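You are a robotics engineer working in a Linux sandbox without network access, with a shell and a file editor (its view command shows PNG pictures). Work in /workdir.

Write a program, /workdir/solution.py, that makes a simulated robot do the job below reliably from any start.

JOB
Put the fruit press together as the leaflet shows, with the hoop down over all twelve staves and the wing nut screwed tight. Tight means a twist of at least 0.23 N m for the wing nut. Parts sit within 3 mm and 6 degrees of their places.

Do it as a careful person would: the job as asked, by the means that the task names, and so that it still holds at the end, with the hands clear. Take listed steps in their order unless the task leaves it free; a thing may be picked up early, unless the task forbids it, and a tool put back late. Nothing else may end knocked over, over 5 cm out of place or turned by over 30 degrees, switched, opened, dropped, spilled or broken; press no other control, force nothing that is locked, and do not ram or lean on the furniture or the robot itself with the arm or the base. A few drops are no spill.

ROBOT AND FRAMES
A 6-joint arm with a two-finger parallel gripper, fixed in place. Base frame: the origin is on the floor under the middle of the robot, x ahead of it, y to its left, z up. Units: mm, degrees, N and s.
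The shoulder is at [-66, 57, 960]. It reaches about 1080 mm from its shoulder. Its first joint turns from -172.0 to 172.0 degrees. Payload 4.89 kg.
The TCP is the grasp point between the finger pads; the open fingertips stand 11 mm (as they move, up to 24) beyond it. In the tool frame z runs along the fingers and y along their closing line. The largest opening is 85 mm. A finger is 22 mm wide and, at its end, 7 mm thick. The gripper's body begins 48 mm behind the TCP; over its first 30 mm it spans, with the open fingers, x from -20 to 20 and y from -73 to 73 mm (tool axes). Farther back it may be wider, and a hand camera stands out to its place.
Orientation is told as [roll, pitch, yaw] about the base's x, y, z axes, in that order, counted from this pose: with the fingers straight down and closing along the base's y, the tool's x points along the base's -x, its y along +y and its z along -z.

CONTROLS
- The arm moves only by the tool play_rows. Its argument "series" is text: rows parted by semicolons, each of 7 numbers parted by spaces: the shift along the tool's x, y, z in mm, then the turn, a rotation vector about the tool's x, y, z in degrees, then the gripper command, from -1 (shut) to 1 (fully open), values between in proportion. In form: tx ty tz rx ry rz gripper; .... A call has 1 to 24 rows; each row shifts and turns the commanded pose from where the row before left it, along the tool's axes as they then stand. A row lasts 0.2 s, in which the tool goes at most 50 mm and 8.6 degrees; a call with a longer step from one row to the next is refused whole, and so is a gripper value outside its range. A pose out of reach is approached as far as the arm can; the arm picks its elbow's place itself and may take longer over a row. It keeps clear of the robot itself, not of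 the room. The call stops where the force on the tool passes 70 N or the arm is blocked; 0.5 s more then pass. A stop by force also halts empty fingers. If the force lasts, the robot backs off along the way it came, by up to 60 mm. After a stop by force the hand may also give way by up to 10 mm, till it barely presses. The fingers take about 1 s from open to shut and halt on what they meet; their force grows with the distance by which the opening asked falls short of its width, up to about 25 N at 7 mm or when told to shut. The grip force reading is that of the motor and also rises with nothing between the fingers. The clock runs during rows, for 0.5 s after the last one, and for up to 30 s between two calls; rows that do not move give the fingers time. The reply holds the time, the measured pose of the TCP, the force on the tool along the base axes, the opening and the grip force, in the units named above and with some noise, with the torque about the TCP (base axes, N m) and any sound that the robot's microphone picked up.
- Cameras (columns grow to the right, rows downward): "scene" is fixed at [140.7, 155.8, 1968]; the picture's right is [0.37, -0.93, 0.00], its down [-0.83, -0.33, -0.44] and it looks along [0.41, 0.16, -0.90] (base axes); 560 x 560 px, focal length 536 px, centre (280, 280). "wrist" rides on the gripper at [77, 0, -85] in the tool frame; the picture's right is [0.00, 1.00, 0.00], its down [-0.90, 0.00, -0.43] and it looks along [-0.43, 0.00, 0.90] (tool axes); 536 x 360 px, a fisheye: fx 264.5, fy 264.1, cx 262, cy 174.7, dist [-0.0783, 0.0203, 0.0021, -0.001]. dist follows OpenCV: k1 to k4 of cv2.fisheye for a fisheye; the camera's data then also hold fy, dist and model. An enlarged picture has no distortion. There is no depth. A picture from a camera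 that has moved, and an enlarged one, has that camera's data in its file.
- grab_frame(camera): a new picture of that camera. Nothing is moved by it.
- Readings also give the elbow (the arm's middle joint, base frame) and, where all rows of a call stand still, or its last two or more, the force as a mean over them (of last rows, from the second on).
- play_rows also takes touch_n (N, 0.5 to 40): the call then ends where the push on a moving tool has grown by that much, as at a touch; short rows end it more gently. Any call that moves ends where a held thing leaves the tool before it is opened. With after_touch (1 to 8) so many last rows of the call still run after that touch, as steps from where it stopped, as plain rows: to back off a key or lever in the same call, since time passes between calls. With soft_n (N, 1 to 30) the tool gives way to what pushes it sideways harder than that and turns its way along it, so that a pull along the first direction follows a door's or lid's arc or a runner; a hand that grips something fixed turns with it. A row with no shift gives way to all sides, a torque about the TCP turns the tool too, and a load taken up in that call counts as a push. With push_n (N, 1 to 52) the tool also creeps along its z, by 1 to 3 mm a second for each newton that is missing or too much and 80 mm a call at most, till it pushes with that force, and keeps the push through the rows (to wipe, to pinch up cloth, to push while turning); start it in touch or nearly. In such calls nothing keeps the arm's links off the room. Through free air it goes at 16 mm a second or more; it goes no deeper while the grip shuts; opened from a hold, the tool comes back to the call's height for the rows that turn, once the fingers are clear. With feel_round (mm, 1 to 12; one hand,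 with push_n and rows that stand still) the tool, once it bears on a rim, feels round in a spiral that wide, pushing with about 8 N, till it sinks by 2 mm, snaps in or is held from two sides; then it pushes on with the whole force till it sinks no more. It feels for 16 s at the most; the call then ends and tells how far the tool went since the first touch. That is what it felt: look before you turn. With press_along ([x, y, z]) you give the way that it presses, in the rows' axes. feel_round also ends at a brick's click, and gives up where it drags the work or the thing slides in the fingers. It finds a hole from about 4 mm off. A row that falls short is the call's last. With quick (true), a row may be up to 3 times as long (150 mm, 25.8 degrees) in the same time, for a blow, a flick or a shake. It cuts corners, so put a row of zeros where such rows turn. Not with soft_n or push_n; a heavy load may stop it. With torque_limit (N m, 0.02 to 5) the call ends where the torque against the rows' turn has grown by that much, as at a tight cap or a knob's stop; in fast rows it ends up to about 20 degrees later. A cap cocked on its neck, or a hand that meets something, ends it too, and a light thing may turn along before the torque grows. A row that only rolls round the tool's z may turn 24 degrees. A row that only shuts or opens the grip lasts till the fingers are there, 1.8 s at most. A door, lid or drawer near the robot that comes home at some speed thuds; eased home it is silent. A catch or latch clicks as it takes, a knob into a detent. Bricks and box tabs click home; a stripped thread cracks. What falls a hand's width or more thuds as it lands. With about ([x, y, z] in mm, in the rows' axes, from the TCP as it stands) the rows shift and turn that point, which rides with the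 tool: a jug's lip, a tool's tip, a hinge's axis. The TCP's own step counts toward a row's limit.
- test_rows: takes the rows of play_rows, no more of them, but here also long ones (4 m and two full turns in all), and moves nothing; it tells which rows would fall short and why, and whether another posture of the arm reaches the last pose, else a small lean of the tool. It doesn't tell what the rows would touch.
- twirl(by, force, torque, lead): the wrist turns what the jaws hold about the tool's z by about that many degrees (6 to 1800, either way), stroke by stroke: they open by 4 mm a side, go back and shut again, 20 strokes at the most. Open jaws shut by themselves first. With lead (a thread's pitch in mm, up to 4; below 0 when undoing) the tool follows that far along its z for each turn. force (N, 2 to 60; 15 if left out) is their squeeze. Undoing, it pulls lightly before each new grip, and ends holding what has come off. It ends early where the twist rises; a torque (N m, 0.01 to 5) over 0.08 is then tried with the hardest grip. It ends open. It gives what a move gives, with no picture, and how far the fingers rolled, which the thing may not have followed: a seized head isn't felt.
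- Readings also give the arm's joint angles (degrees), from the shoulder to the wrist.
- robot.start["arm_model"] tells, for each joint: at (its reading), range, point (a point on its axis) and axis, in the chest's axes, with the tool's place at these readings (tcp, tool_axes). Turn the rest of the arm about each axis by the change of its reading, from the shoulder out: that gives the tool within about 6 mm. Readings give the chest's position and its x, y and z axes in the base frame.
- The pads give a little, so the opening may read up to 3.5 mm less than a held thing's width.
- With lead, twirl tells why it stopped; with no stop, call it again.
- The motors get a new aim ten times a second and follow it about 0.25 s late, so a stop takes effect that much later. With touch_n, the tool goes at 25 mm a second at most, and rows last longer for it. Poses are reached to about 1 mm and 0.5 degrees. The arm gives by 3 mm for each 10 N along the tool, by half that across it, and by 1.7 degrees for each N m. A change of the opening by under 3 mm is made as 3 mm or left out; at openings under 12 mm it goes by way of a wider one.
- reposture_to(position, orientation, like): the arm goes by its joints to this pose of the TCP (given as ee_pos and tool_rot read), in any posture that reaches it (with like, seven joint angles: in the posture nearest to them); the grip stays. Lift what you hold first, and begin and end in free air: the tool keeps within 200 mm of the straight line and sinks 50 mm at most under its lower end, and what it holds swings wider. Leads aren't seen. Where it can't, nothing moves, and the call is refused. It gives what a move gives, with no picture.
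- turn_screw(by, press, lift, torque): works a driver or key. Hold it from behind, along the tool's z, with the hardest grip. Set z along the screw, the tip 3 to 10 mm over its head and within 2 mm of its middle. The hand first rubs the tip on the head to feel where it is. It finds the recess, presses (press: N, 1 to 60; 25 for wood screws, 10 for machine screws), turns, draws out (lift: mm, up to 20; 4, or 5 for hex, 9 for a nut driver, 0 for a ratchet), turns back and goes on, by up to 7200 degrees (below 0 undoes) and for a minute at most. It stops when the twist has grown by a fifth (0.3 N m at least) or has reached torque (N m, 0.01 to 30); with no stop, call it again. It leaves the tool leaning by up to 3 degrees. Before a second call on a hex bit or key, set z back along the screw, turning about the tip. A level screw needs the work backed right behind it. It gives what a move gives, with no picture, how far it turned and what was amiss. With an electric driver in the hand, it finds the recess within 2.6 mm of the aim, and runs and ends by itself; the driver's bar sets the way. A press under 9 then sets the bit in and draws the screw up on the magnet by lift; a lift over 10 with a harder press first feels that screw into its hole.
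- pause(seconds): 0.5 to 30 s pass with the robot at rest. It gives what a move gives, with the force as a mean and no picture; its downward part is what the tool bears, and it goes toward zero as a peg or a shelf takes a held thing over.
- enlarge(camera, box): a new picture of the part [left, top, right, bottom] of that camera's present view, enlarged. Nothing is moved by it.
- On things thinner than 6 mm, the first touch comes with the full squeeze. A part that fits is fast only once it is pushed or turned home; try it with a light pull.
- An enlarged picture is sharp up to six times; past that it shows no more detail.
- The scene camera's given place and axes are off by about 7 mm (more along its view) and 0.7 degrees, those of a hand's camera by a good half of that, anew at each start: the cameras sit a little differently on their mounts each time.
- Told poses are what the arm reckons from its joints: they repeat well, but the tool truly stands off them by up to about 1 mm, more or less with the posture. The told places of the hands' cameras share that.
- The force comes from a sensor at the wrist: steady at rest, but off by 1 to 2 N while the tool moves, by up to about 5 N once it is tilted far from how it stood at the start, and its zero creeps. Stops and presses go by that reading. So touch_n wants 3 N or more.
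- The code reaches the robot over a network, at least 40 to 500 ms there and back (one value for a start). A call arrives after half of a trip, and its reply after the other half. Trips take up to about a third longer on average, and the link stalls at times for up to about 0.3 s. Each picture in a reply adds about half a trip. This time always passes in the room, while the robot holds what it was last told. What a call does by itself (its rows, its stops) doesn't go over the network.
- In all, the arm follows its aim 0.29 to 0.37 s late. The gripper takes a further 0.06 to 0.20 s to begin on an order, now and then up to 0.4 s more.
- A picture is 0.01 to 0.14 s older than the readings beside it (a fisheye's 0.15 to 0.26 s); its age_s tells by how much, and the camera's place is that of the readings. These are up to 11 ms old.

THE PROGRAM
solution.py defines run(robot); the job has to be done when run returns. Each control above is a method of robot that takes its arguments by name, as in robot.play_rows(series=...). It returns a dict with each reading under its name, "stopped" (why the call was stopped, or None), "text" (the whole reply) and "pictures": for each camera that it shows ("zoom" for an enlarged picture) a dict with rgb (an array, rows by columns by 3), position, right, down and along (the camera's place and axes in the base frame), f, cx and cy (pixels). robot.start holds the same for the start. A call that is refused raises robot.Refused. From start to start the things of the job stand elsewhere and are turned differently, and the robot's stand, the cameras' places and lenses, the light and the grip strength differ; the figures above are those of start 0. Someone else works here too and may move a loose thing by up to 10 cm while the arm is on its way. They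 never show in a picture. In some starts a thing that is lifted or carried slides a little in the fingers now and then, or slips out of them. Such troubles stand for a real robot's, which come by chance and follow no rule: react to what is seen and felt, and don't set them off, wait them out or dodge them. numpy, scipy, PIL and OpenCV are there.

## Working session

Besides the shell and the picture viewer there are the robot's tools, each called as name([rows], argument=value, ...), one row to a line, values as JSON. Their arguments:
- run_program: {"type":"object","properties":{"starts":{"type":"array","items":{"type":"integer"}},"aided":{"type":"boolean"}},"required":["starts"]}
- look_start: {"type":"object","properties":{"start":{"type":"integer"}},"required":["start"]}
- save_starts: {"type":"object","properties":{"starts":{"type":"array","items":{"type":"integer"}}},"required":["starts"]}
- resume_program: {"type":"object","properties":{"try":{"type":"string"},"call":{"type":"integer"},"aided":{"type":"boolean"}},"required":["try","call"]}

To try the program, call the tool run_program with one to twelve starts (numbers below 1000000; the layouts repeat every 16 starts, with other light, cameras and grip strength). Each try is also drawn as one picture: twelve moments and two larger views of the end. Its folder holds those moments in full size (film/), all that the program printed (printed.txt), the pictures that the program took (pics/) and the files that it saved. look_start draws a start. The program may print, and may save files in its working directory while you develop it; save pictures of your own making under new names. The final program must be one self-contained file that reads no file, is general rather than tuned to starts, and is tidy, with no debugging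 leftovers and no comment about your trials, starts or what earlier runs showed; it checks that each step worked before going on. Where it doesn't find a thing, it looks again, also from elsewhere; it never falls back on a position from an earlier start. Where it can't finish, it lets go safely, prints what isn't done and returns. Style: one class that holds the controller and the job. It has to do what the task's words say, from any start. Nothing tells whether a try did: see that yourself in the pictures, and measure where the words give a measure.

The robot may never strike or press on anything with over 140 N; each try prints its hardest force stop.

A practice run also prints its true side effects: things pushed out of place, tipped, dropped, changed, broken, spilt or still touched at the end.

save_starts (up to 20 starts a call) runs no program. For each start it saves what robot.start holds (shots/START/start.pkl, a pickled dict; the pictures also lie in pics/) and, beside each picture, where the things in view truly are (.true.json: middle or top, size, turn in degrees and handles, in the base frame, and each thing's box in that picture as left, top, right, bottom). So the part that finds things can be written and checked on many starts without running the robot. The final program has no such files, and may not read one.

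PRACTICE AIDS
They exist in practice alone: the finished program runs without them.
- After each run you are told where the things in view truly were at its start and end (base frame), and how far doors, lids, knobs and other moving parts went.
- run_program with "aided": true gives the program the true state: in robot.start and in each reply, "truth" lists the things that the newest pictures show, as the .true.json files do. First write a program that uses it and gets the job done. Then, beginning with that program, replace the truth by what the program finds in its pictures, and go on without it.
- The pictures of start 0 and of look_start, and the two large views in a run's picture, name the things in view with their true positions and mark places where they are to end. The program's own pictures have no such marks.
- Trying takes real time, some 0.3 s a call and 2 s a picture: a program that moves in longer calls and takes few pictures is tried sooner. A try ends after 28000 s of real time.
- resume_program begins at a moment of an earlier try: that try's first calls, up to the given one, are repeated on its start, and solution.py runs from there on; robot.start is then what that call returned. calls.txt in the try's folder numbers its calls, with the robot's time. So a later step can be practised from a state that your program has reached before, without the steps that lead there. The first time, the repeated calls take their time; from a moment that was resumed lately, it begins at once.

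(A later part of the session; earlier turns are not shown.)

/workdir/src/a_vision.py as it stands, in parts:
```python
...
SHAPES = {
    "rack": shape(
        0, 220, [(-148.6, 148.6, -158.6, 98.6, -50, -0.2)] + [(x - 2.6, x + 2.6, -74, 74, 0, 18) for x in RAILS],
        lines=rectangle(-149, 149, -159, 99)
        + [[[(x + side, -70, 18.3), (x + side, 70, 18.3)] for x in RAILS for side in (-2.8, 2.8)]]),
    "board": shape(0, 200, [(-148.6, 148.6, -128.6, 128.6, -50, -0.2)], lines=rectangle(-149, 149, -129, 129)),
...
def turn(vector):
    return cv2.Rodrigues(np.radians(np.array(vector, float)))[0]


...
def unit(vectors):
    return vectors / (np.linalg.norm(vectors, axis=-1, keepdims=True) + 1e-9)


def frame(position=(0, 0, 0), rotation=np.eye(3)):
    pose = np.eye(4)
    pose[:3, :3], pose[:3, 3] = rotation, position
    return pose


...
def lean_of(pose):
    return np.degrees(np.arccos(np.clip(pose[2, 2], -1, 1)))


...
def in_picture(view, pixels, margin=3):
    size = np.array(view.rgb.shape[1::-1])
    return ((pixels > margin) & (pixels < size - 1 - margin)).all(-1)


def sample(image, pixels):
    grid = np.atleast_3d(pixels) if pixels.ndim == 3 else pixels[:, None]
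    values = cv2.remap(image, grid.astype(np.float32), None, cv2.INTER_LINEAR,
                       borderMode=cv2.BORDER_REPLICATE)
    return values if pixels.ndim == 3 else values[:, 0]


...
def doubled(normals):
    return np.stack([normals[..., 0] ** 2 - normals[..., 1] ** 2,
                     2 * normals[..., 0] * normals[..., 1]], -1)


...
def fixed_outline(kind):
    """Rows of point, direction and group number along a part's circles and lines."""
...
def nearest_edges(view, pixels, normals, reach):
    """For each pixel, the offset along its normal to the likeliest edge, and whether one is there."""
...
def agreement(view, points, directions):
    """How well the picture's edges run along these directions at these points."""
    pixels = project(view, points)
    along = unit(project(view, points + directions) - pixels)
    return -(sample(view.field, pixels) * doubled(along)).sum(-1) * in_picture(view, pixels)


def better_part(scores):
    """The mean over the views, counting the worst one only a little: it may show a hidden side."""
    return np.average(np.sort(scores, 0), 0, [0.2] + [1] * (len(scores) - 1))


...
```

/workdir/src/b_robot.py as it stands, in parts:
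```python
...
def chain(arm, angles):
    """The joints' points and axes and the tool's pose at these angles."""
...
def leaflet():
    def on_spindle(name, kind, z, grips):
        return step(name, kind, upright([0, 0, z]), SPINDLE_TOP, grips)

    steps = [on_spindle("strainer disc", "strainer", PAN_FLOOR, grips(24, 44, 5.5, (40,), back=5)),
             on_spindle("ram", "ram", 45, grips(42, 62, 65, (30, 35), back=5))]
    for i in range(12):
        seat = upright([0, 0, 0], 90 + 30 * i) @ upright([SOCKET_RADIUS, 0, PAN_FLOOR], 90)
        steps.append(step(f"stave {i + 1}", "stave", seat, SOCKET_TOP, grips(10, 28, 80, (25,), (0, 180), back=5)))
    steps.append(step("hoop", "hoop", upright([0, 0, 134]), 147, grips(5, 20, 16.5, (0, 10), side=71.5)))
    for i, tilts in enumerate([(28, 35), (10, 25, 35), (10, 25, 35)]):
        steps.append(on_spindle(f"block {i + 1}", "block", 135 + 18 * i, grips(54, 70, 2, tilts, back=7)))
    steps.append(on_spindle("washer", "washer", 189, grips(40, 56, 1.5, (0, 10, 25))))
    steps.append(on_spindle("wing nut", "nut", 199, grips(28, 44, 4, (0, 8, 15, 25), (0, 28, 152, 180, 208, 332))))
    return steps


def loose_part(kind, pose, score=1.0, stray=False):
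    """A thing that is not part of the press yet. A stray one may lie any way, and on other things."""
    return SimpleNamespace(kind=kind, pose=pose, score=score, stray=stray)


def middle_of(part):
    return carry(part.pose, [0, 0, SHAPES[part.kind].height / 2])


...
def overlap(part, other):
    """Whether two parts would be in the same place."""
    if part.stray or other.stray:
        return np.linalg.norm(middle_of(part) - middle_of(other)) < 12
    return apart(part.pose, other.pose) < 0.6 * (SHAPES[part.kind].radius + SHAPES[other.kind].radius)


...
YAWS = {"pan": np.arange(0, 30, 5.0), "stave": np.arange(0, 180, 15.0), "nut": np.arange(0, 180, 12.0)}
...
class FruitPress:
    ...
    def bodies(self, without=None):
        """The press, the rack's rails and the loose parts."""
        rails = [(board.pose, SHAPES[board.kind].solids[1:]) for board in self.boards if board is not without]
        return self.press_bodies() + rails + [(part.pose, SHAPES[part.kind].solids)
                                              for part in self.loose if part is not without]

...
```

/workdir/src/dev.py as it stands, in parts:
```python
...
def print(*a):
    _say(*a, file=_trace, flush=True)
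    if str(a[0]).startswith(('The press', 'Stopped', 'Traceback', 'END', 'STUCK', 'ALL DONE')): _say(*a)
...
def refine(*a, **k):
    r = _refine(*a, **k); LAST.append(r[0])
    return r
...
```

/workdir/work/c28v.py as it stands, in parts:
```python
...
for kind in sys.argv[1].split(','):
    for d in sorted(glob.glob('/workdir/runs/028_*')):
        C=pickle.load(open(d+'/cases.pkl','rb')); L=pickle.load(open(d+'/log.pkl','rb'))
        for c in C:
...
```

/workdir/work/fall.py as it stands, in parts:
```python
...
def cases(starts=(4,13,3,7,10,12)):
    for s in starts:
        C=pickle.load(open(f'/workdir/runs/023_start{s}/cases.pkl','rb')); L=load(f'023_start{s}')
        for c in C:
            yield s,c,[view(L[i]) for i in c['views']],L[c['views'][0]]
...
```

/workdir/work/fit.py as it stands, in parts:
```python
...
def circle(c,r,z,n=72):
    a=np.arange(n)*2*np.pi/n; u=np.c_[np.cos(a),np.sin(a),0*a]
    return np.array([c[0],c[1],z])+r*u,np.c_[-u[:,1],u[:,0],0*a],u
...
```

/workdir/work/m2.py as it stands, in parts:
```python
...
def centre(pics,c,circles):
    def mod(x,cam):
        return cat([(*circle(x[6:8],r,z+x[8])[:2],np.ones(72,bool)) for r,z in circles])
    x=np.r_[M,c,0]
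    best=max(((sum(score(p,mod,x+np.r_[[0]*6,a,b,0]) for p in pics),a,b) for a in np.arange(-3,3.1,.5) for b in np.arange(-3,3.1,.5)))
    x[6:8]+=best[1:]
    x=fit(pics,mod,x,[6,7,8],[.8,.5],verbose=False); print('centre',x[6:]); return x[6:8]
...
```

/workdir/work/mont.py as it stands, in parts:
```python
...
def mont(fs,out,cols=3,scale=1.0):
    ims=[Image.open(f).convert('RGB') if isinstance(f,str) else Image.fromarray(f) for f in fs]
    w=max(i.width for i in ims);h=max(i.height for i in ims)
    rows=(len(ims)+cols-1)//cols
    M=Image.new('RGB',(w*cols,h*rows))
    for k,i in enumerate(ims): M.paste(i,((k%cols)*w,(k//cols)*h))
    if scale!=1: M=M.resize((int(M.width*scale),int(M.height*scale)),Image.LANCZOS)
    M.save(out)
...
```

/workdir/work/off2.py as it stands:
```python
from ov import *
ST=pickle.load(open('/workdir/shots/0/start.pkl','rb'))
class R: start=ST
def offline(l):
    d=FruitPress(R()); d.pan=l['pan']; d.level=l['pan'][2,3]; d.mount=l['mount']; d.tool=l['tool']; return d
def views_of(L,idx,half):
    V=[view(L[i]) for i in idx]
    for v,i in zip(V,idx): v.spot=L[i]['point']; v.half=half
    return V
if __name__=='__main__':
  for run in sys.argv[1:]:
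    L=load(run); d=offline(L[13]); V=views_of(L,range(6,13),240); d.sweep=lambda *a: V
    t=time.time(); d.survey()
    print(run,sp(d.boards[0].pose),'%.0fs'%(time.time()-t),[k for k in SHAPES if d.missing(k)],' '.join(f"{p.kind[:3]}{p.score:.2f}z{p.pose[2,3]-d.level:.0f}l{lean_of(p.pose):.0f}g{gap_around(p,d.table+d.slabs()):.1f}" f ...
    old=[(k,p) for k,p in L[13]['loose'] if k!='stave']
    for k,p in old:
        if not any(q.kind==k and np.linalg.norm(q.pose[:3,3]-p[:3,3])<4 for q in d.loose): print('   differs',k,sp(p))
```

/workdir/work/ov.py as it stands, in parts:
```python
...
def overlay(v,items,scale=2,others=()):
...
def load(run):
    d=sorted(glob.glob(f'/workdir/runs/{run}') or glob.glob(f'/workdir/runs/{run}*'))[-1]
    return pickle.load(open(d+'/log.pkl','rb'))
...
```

View /workdir/work/v.png

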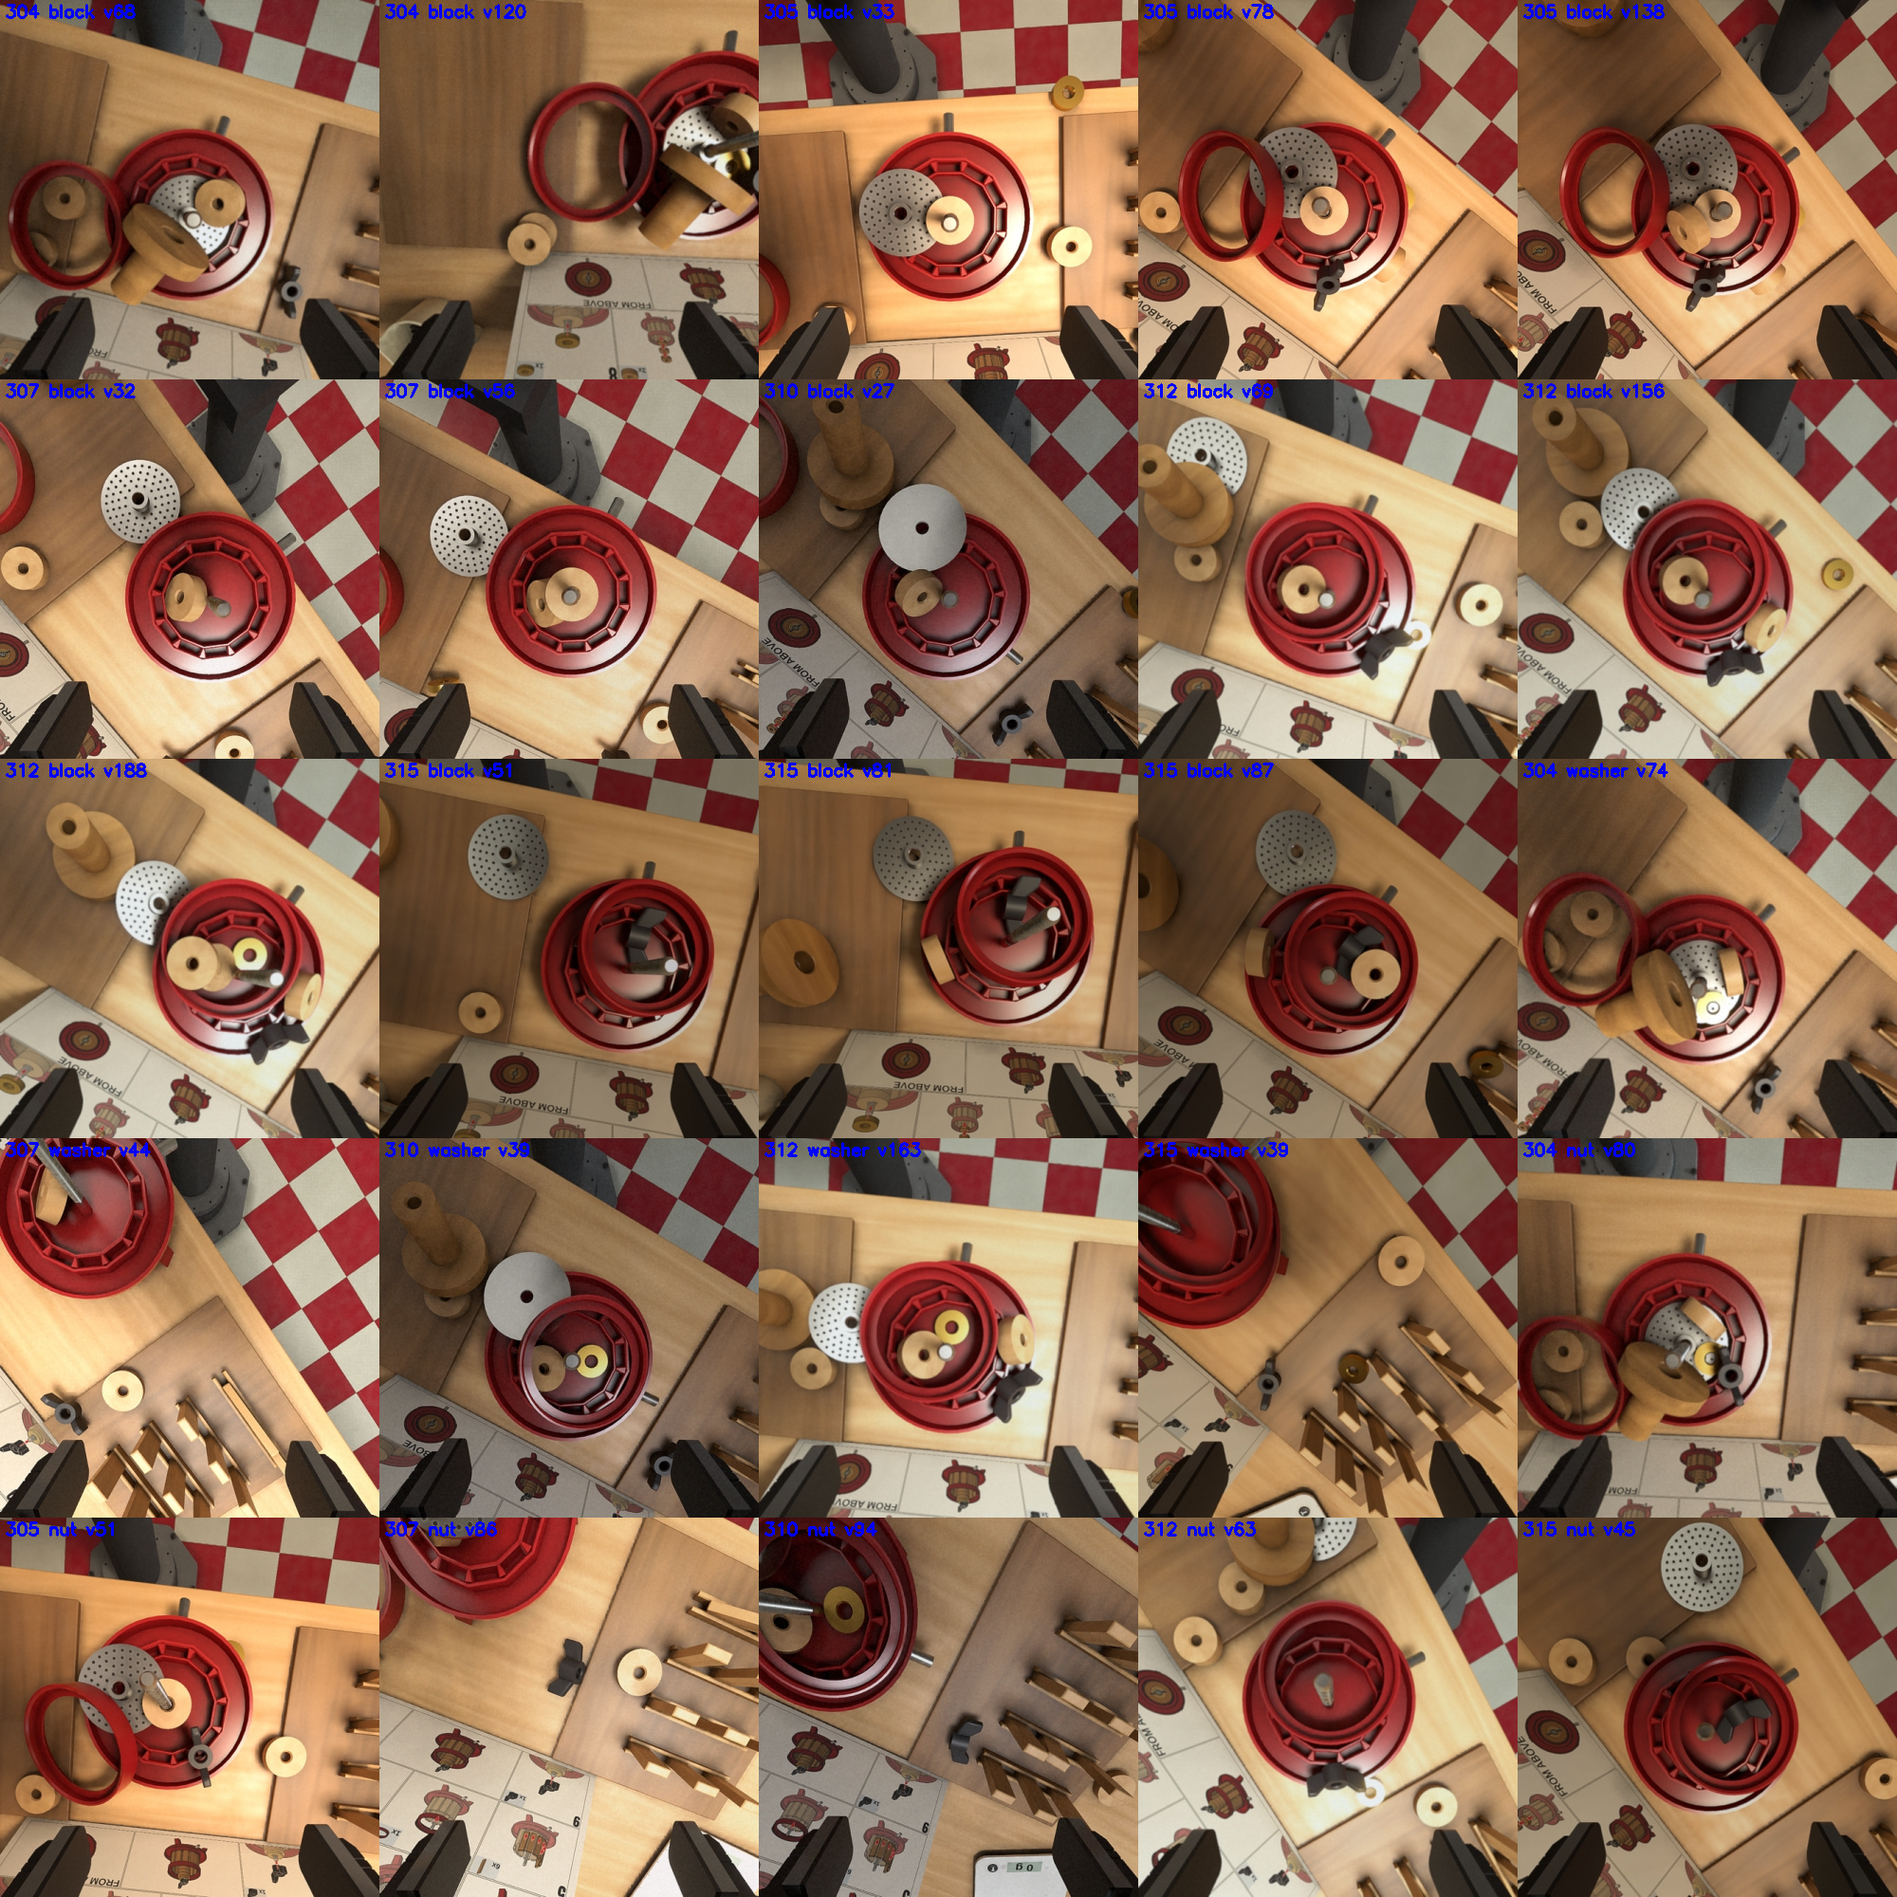

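```bash
cd /workdir/work; cat > ell.py <<'E'
def ellipse_points(ellipses):
    """Pixels round each ellipse (x, y, width, height, angle), and the normals there."""
    around = np.exp(2j * np.pi * np.arange(40) / 40)
    x, y, width, height, angle = np.array(ellipses, float).reshape(-1, 5).T[..., None]
    spin = np.exp(1j * np.radians(angle))
    pixels = x + 1j * y + spin * (width * around.real + 1j * height * around.imag) / 2
    normals = spin * (height * around.real + 1j * width * around.imag)
    return np.dstack([pixels.real, pixels.imag]), unit(np.dstack([normals.real, normals.imag]))


def fit_ellipse(pixels):
    (x, y), (width, height), angle = cv2.fitEllipseDirect(pixels.astype(np.float32))
    return np.nan_to_num([x, y, width, height, angle])


def find_ellipses(view, count=60):
    """The ellipses that the picture's curved edges bear out best."""
    def best(ellipses, count):
        pixels, normals = ellipse_points(ellipses)
        scores = ((sample(view.field, pixels) * doubled(normals)).sum(2) * in_picture(view, pixels)).mean(1)
        kept = []
        for i in np.argsort(-scores):
            if len(kept) < count and (np.abs(ellipses[kept, :4] - ellipses[i, :4]).max(1) > 3).all():
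                kept.append(i)
        return ellipses[kept]

    def snapped(ellipse):
        for reach in (4, 3, 2):
            pixels, normals = (values[0] for values in ellipse_points(ellipse))
            offset, found = nearest_edges(view, pixels, normals, reach)
            found &= (sample(view.field, pixels + offset[:, None] * normals) * doubled(normals)).sum(1) > 0.3
            if found.sum() > 12:
                ellipse = fit_ellipse((pixels + offset[:, None] * normals)[found])
        return ellipse

    edges = cv2.Canny(np.clip(view.image, 0, 255).astype(np.uint8), 14, 30, L2gradient=True)
    arcs = [chain[first:first + size, 0] for chain in cv2.findContours(edges, cv2.RETR_LIST, cv2.CHAIN_APPROX_NONE)[0]
            for size in (30, 50, 80, 130, 210) for first in range(0, len(chain) - size, size // 4)]
    ellipses = np.array([fit_ellipse(arc) for arc in arcs]).reshape(-1, 5)
    ellipses = ellipses[(ellipses[:, 2] > 0.25 * ellipses[:, 3]) & (ellipses[:, 3] > 28) & (ellipses[:, 3] < 330)]
    return best(np.array([snapped(ellipse) for ellipse in best(ellipses, 5 * count)]).reshape(-1, 5), count)


def circles_behind(view, ellipse):
    """The two circles of radius 1 that look like this ellipse: their middles, from the camera, and axes."""
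    x, y, width, height, angle = ellipse
    to_unit = np.diag([2 / width, 2 / height, 1]) @ turn([0, 0, -angle]) @ np.array(
        [[view.f, 0, view.centre[0] - x], [0, view.f, view.centre[1] - y], [0, 0, 1]])
    (low, mid, high), axes = np.linalg.eigh(to_unit.T @ np.diag([1, 1, -1]) @ to_unit)
    ahead = view.pose[:3, :3] @ axes[:, 0] * np.sign(axes[2, 0]) * np.sqrt((mid - low) / (high - low))
    aside = view.pose[:3, :3] @ axes[:, 2] * np.sqrt((high - mid) / (high - low))
    return [((high * ahead + side * low * aside) / np.sqrt(-low * high), -ahead - side * aside) for side in (-1, 1)]


def find_rounds(views, kind, low, high, others):
    """The supports and poses of round parts that lie any way between these corners, best first."""
    rows = fixed_outline(kind)
    weights = 1 / np.sqrt(np.bincount(rows[:, 6].astype(int))[rows[:, 6].astype(int)])
    pivot = np.array([0, 0, SHAPES[kind].height / 2])
    guesses = []
    for view in views:
        circles = [circle for ellipse in find_ellipses(view) for circle in circles_behind(view, ellipse)]
        for (middle, axis), (r, z) in product(circles, [circle for circle in SHAPES[kind].circles if circle[0] > 11]):
            places = view.pose[:3, 3] + r * middle * np.arange(0.93, 1.07, 0.005)[:, None]
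            if ((places[14] > low) & (places[14] < high)).all():
                along = Rotation.align_vectors([axis * np.sign(z)], [[0, 0, 1]])[0].as_matrix()
                for yaw in YAWS.get(kind, [0]):
                    rotation = along @ turn([0, 0, yaw])
                    points = places[:, None] + (rows[:, :3] - [0, 0, z]) @ rotation.T
                    scores = better_part([np.average(agreement(other, points, rows[:, 3:6] @ rotation.T), 1, weights) for other in views])
                    guesses.append((scores.max(), frame(places[scores.argmax()], rotation) @ frame([0, 0, -z])))
    found = [refine(views, kind, pose, [1.5, 1.5, 1.5, 4, 4, 4 * (kind in YAWS)], others, pivot, 1)
             for _, pose in distinct(guesses, pivot, 4)[:10]]
    return distinct(found, pivot, 9)


def distinct(options, pivot, gap):
    """The best of these scores and poses whose pivots lie apart by the gap, best first."""
    kept = []
    for score, pose in sorted(options, key=lambda option: -option[0]):
        if all(np.linalg.norm((pose - other) @ [*pivot, 1]) > gap for _, other in kept):
            kept.append((score, pose))
    return kept
E
cat > t22.py <<'E'
from off2 import *
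SHAPES['strainer'].circles+=[(50.4,-0.1)]; SHAPES['ram'].circles+=[(49.4,-0.1),(7,-0.1)]
exec(open('ell.py').read())
ims=[]
for kind in sys.argv[1].split(','):
    for dd in sorted(glob.glob('/workdir/runs/028_*')):
        C=pickle.load(open(dd+'/cases.pkl','rb')); L=pickle.load(open(dd+'/log.pkl','rb'))
        for c in C:
            if c['kind']==kind and (not c['found'] or len(sys.argv)>3):
                d=offline(L[c['views'][3]+0]); d.pan=L[min(c['views'][3]+1,len(L)-1)]['pan']; d.loose=[loose_part(k,p) for k,p in c['loose']]
                V=views_of(L,c['views'],200); spot=V[0].spot; t=time.time()
                F=find_rounds(V,kind,spot-[230,230,24],spot+[230,230,220],d.bodies())
                F=[(s,p) for s,p in F if not any(q.kind==kind and overlap(q,loose_part(kind,p,s,True)) for q in d.loose)]
                print(dd[-3:],kind,c['views'][0],'%.0fs'%(time.time()-t),' '.join(f"{s:.2f}[{middle_of(loose_part(kind,p)).round().astype(int)}l{lean_of(p):.0f}]" for s,p in F[:3]),[(x[1],x[2]) for x in c['truth']] if kind!='block' else '',flush=True)
                im=cv2.resize(overlay(V[2],[(kind,p) for s,p in F[:3] if s>.36],1.5),(480,480),interpolation=cv2.INTER_AREA)
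                cv2.putText(im,f"{dd[-3:]} {kind} v{c['views'][0]}",(5,18),0,.6,(0,0,255),2); ims.append(im)
mont(ims,sys.argv[2],4)
E
(timeout 550 python t22.py strainer,ram,hoop m0.png > o1.txt 2>&1 & timeout 550 python t22.py block,washer m1.png > o2.txt 2>&1; wait); cat o1.txt o2.txt
```

```text
304 strainer 15 8s 0.67[[619 254 937]l179] 0.54[[619 254 952]l0] 0.25[[615 255 964]l164] [([620.0, 254.0, 951.0], 0)]
305 strainer 15 7s 0.69[[571 183 955]l179] 0.59[[571 183 970]l1] 0.24[[583 324 924]l103] [([570.0, 183.0, 972.0], 0)]
307 strainer 62 7s 0.66[[ 379  334 1018]l7] 0.61[[ 380  333 1003]l174] 0.19[[402 279 973]l87] [([380.0, 333.0, 1019.0], 7)]
310 strainer 15 7s 0.67[[532 269 953]l170] 0.33[[531 267 967]l9] 0.22[[567 430 928]l79] [([531.0, 269.0, 953.0], 171)]
312 strainer 113 6s 0.46[[536 161 918]l153] 0.44[[533  81 929]l170] 0.42[[534 169 931]l28] [([535.0, 169.0, 931.0], 28)]
315 strainer 57 7s 0.58[[456 220 928]l152] 0.57[[452 213 942]l28] 0.29[[486 340 978]l166] [([452.0, 213.0, 943.0], 29)]
304 ram 62 8s 0.44[[680 224 984]l104] 0.24[[ 617  253 1001]l76] 0.13[[680 115 921]l40] [([681.0, 223.0, 986.0], 104)]
307 ram 92 10s 0.68[[367 187 967]l19] 0.39[[389 185 900]l162] 0.27[[428 277 896]l66] [([367.0, 185.0, 968.0], 19)]
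310 ram 21 9s 0.63[[525 147 965]l15] 0.31[[537 273 919]l172] 0.20[[714 357 955]l71] [([524.0, 148.0, 967.0], 15)]
312 ram 21 10s 0.54[[518  96 967]l11] 0.18[[602  -7 911]l178] 0.13[[609   6 928]l176] [([518.0, 96.0, 966.0], 11)]
315 ram 63 10s 0.49[[588  74 945]l112] 0.29[[429 210 871]l166] 0.24[[414 211 882]l158] [([588.0, 74.0, 946.0], 111)]
304 hoop 33 10s 0.55[[655 140 959]l16] 0.27[[655 133 948]l17] [([656.0, 140.0, 960.0], 15)]
305 hoop 39 11s 0.67[[641 134 956]l28] 0.29[[643 140 946]l36] [([641.0, 135.0, 957.0], 28)]
310 hoop 33 14s 0.73[[570 360 973]l15] 0.37[[573 359 965]l21] [([569.0, 361.0, 974.0], 14)]
312 hoop 51 15s 0.63[[545 273 975]l4] 0.32[[547 275 967]l14] [([545.0, 273.0, 975.0], 4)]
315 hoop 33 18s 0.70[[499 345 972]l14] 0.37[[504 344 960]l18] [([499.0, 345.0, 973.0], 14)]
304 block 68 4s 0.54[[594 284 966]l31] 0.14[[696 333 944]l109] 0.10[[760 134 918]l116] 
304 block 120 4s 0.57[[739  51 936]l1] 0.50[[589 273 970]l90] 0.25[[785 128 946]l53] 
305 block 33 4s 0.77[[582 237 972]l7] 0.42[[638 272 939]l102] 0.29[[637 280 933]l101] 
305 block 78 4s 0.82[[582 237 972]l7] 0.33[[789 130 933]l44] 0.31[[782 130 947]l66] 
305 block 138 4s 0.67[[618 230 981]l58] 0.61[[582 237 972]l7] 0.37[[589 308 938]l110] 
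307 block 32 4s 0.71[[400 314 967]l50] 0.29[[369 400 945]l107] 0.21[[ 367  285 1024]l58] 
307 block 56 4s 0.77[[379 334 999]l9] 0.28[[388 341 998]l66] 0.28[[601 234 967]l78] 
310 block 27 4s 0.69[[590 316 967]l53] 0.26[[736 229 937]l59] 0.24[[734 229 948]l55] 
312 block 69 4s 0.53[[566 262 964]l30] 0.23[[589 341 974]l108] 0.22[[588 343 945]l104] 
312 block 156 4s 0.56[[542 370 972]l51] 0.54[[565 262 964]l29] 0.23[[662 331 950]l104] 
312 block 188 4s 0.57[[577 244 992]l15] 0.55[[542 369 972]l50] 0.26[[734 179 948]l53] 
315 block 51 4s 0.42[[622 166 908]l31] 0.32[[683 229 947]l53] 0.24[[689 236 940]l57] 
315 block 81 4s 0.68[[552 261 968]l91] 0.49[[557 284 933]l88] 0.31[[684 229 943]l49] 
315 block 87 4s 0.68[[496 380 970]l1] 0.33[[687 226 940]l52] 0.33[[475 416 934]l66] 
304 washer 74 4s 0.25[[722 280 946]l107] 0.24[[574 235 943]l95] 0.23[[673 334 975]l107] []
307 washer 44 4s 0.48[[445 631 911]l125] 0.37[[481 630 916]l105] 0.29[[351 380 937]l76] []
310 washer 39 4s 0.73[[561 369 945]l1] 0.44[[573 405 937]l96] 0.32[[584 424 936]l98] []
312 washer 163 4s 0.64[[533 295 947]l2] 0.34[[533 310 934]l61] 0.28[[611 214 981]l131] []
315 washer 39 5s 0.61[[504 579 923]l29] 0.49[[464 403 924]l86] 0.44[[514 693 941]l79] []
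```

```bash
cd /workdir; ls; ls work src runs | head -150; wc -l src/*.py
```

```text
pics
runs
shots
solution.py
src
start0
work
runs:
002_start11
003_start11
004_start8
005_start8
007_start2
008_start0
008_start1
008_start14
009_start0
010_start0
011_start0
012_start0
013_start0
014_start1
015_start1
016_start1
017_start0
018_start15
018_start5
018_start6
018_start9
019_start15
020_start101
020_start102
020_start105
020_start111
021_start102
022_start101
022_start105
022_start111
022_start112
022_start113
022_start114
022_start115
022_start119
023_start10
023_start12
023_start13
023_start3
023_start4
023_start7
024_start201
024_start202
024_start204
024_start206
024_start211
024_start215
025_start204
026_start204
027_start127
027_start129
027_start130
027_start132
027_start138
027_start141
028_start304
028_start305
028_start307
028_start310
028_start312
028_start315

src:
a_vision.py
b_robot.py
dev.py

work:
b_robot_v1.py
ba.py
base.py
build.py
c28.py
c28v.py
drops.py
drops2.py
dv.py
dv2.py
dv3.py
e.py
e1.py
e2.py
e30.py
e31.py
e32.py
e40.py
e41.py
e42.py
e43.py
ed.py
ell.py
fall.py
fit.py
hunt.pkl
inh.py
inh2.py
inh3.py
inj_a.py
inject.py
l0.png
l1.png
l2.png
l3.png
lf.py
lf2.py
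loc.py
m0.png
m1.png
m1.py
m2.png
m2.py
m3.png
m3.py
mont.py
nutpose.pkl
o1.txt
o2.txt
off.py
off2.py
ov.py
probes.py
rec.sh
show.py
src_022
src_023b
src_024
sum.sh
sv.py
t1.py
t10.py
t11.py
t12.py
t13.py
t14.py
t15.py
t15b.py
t16.py
t17.py
t2.py
t20.py
t21.py
t22.py
t3.py
t4.py
t5.py
t6.py
t7.py
t8.py
t9.py
  528 src/a_vision.py
 1028 src/b_robot.py
  132 src/dev.py
 1688 total
```

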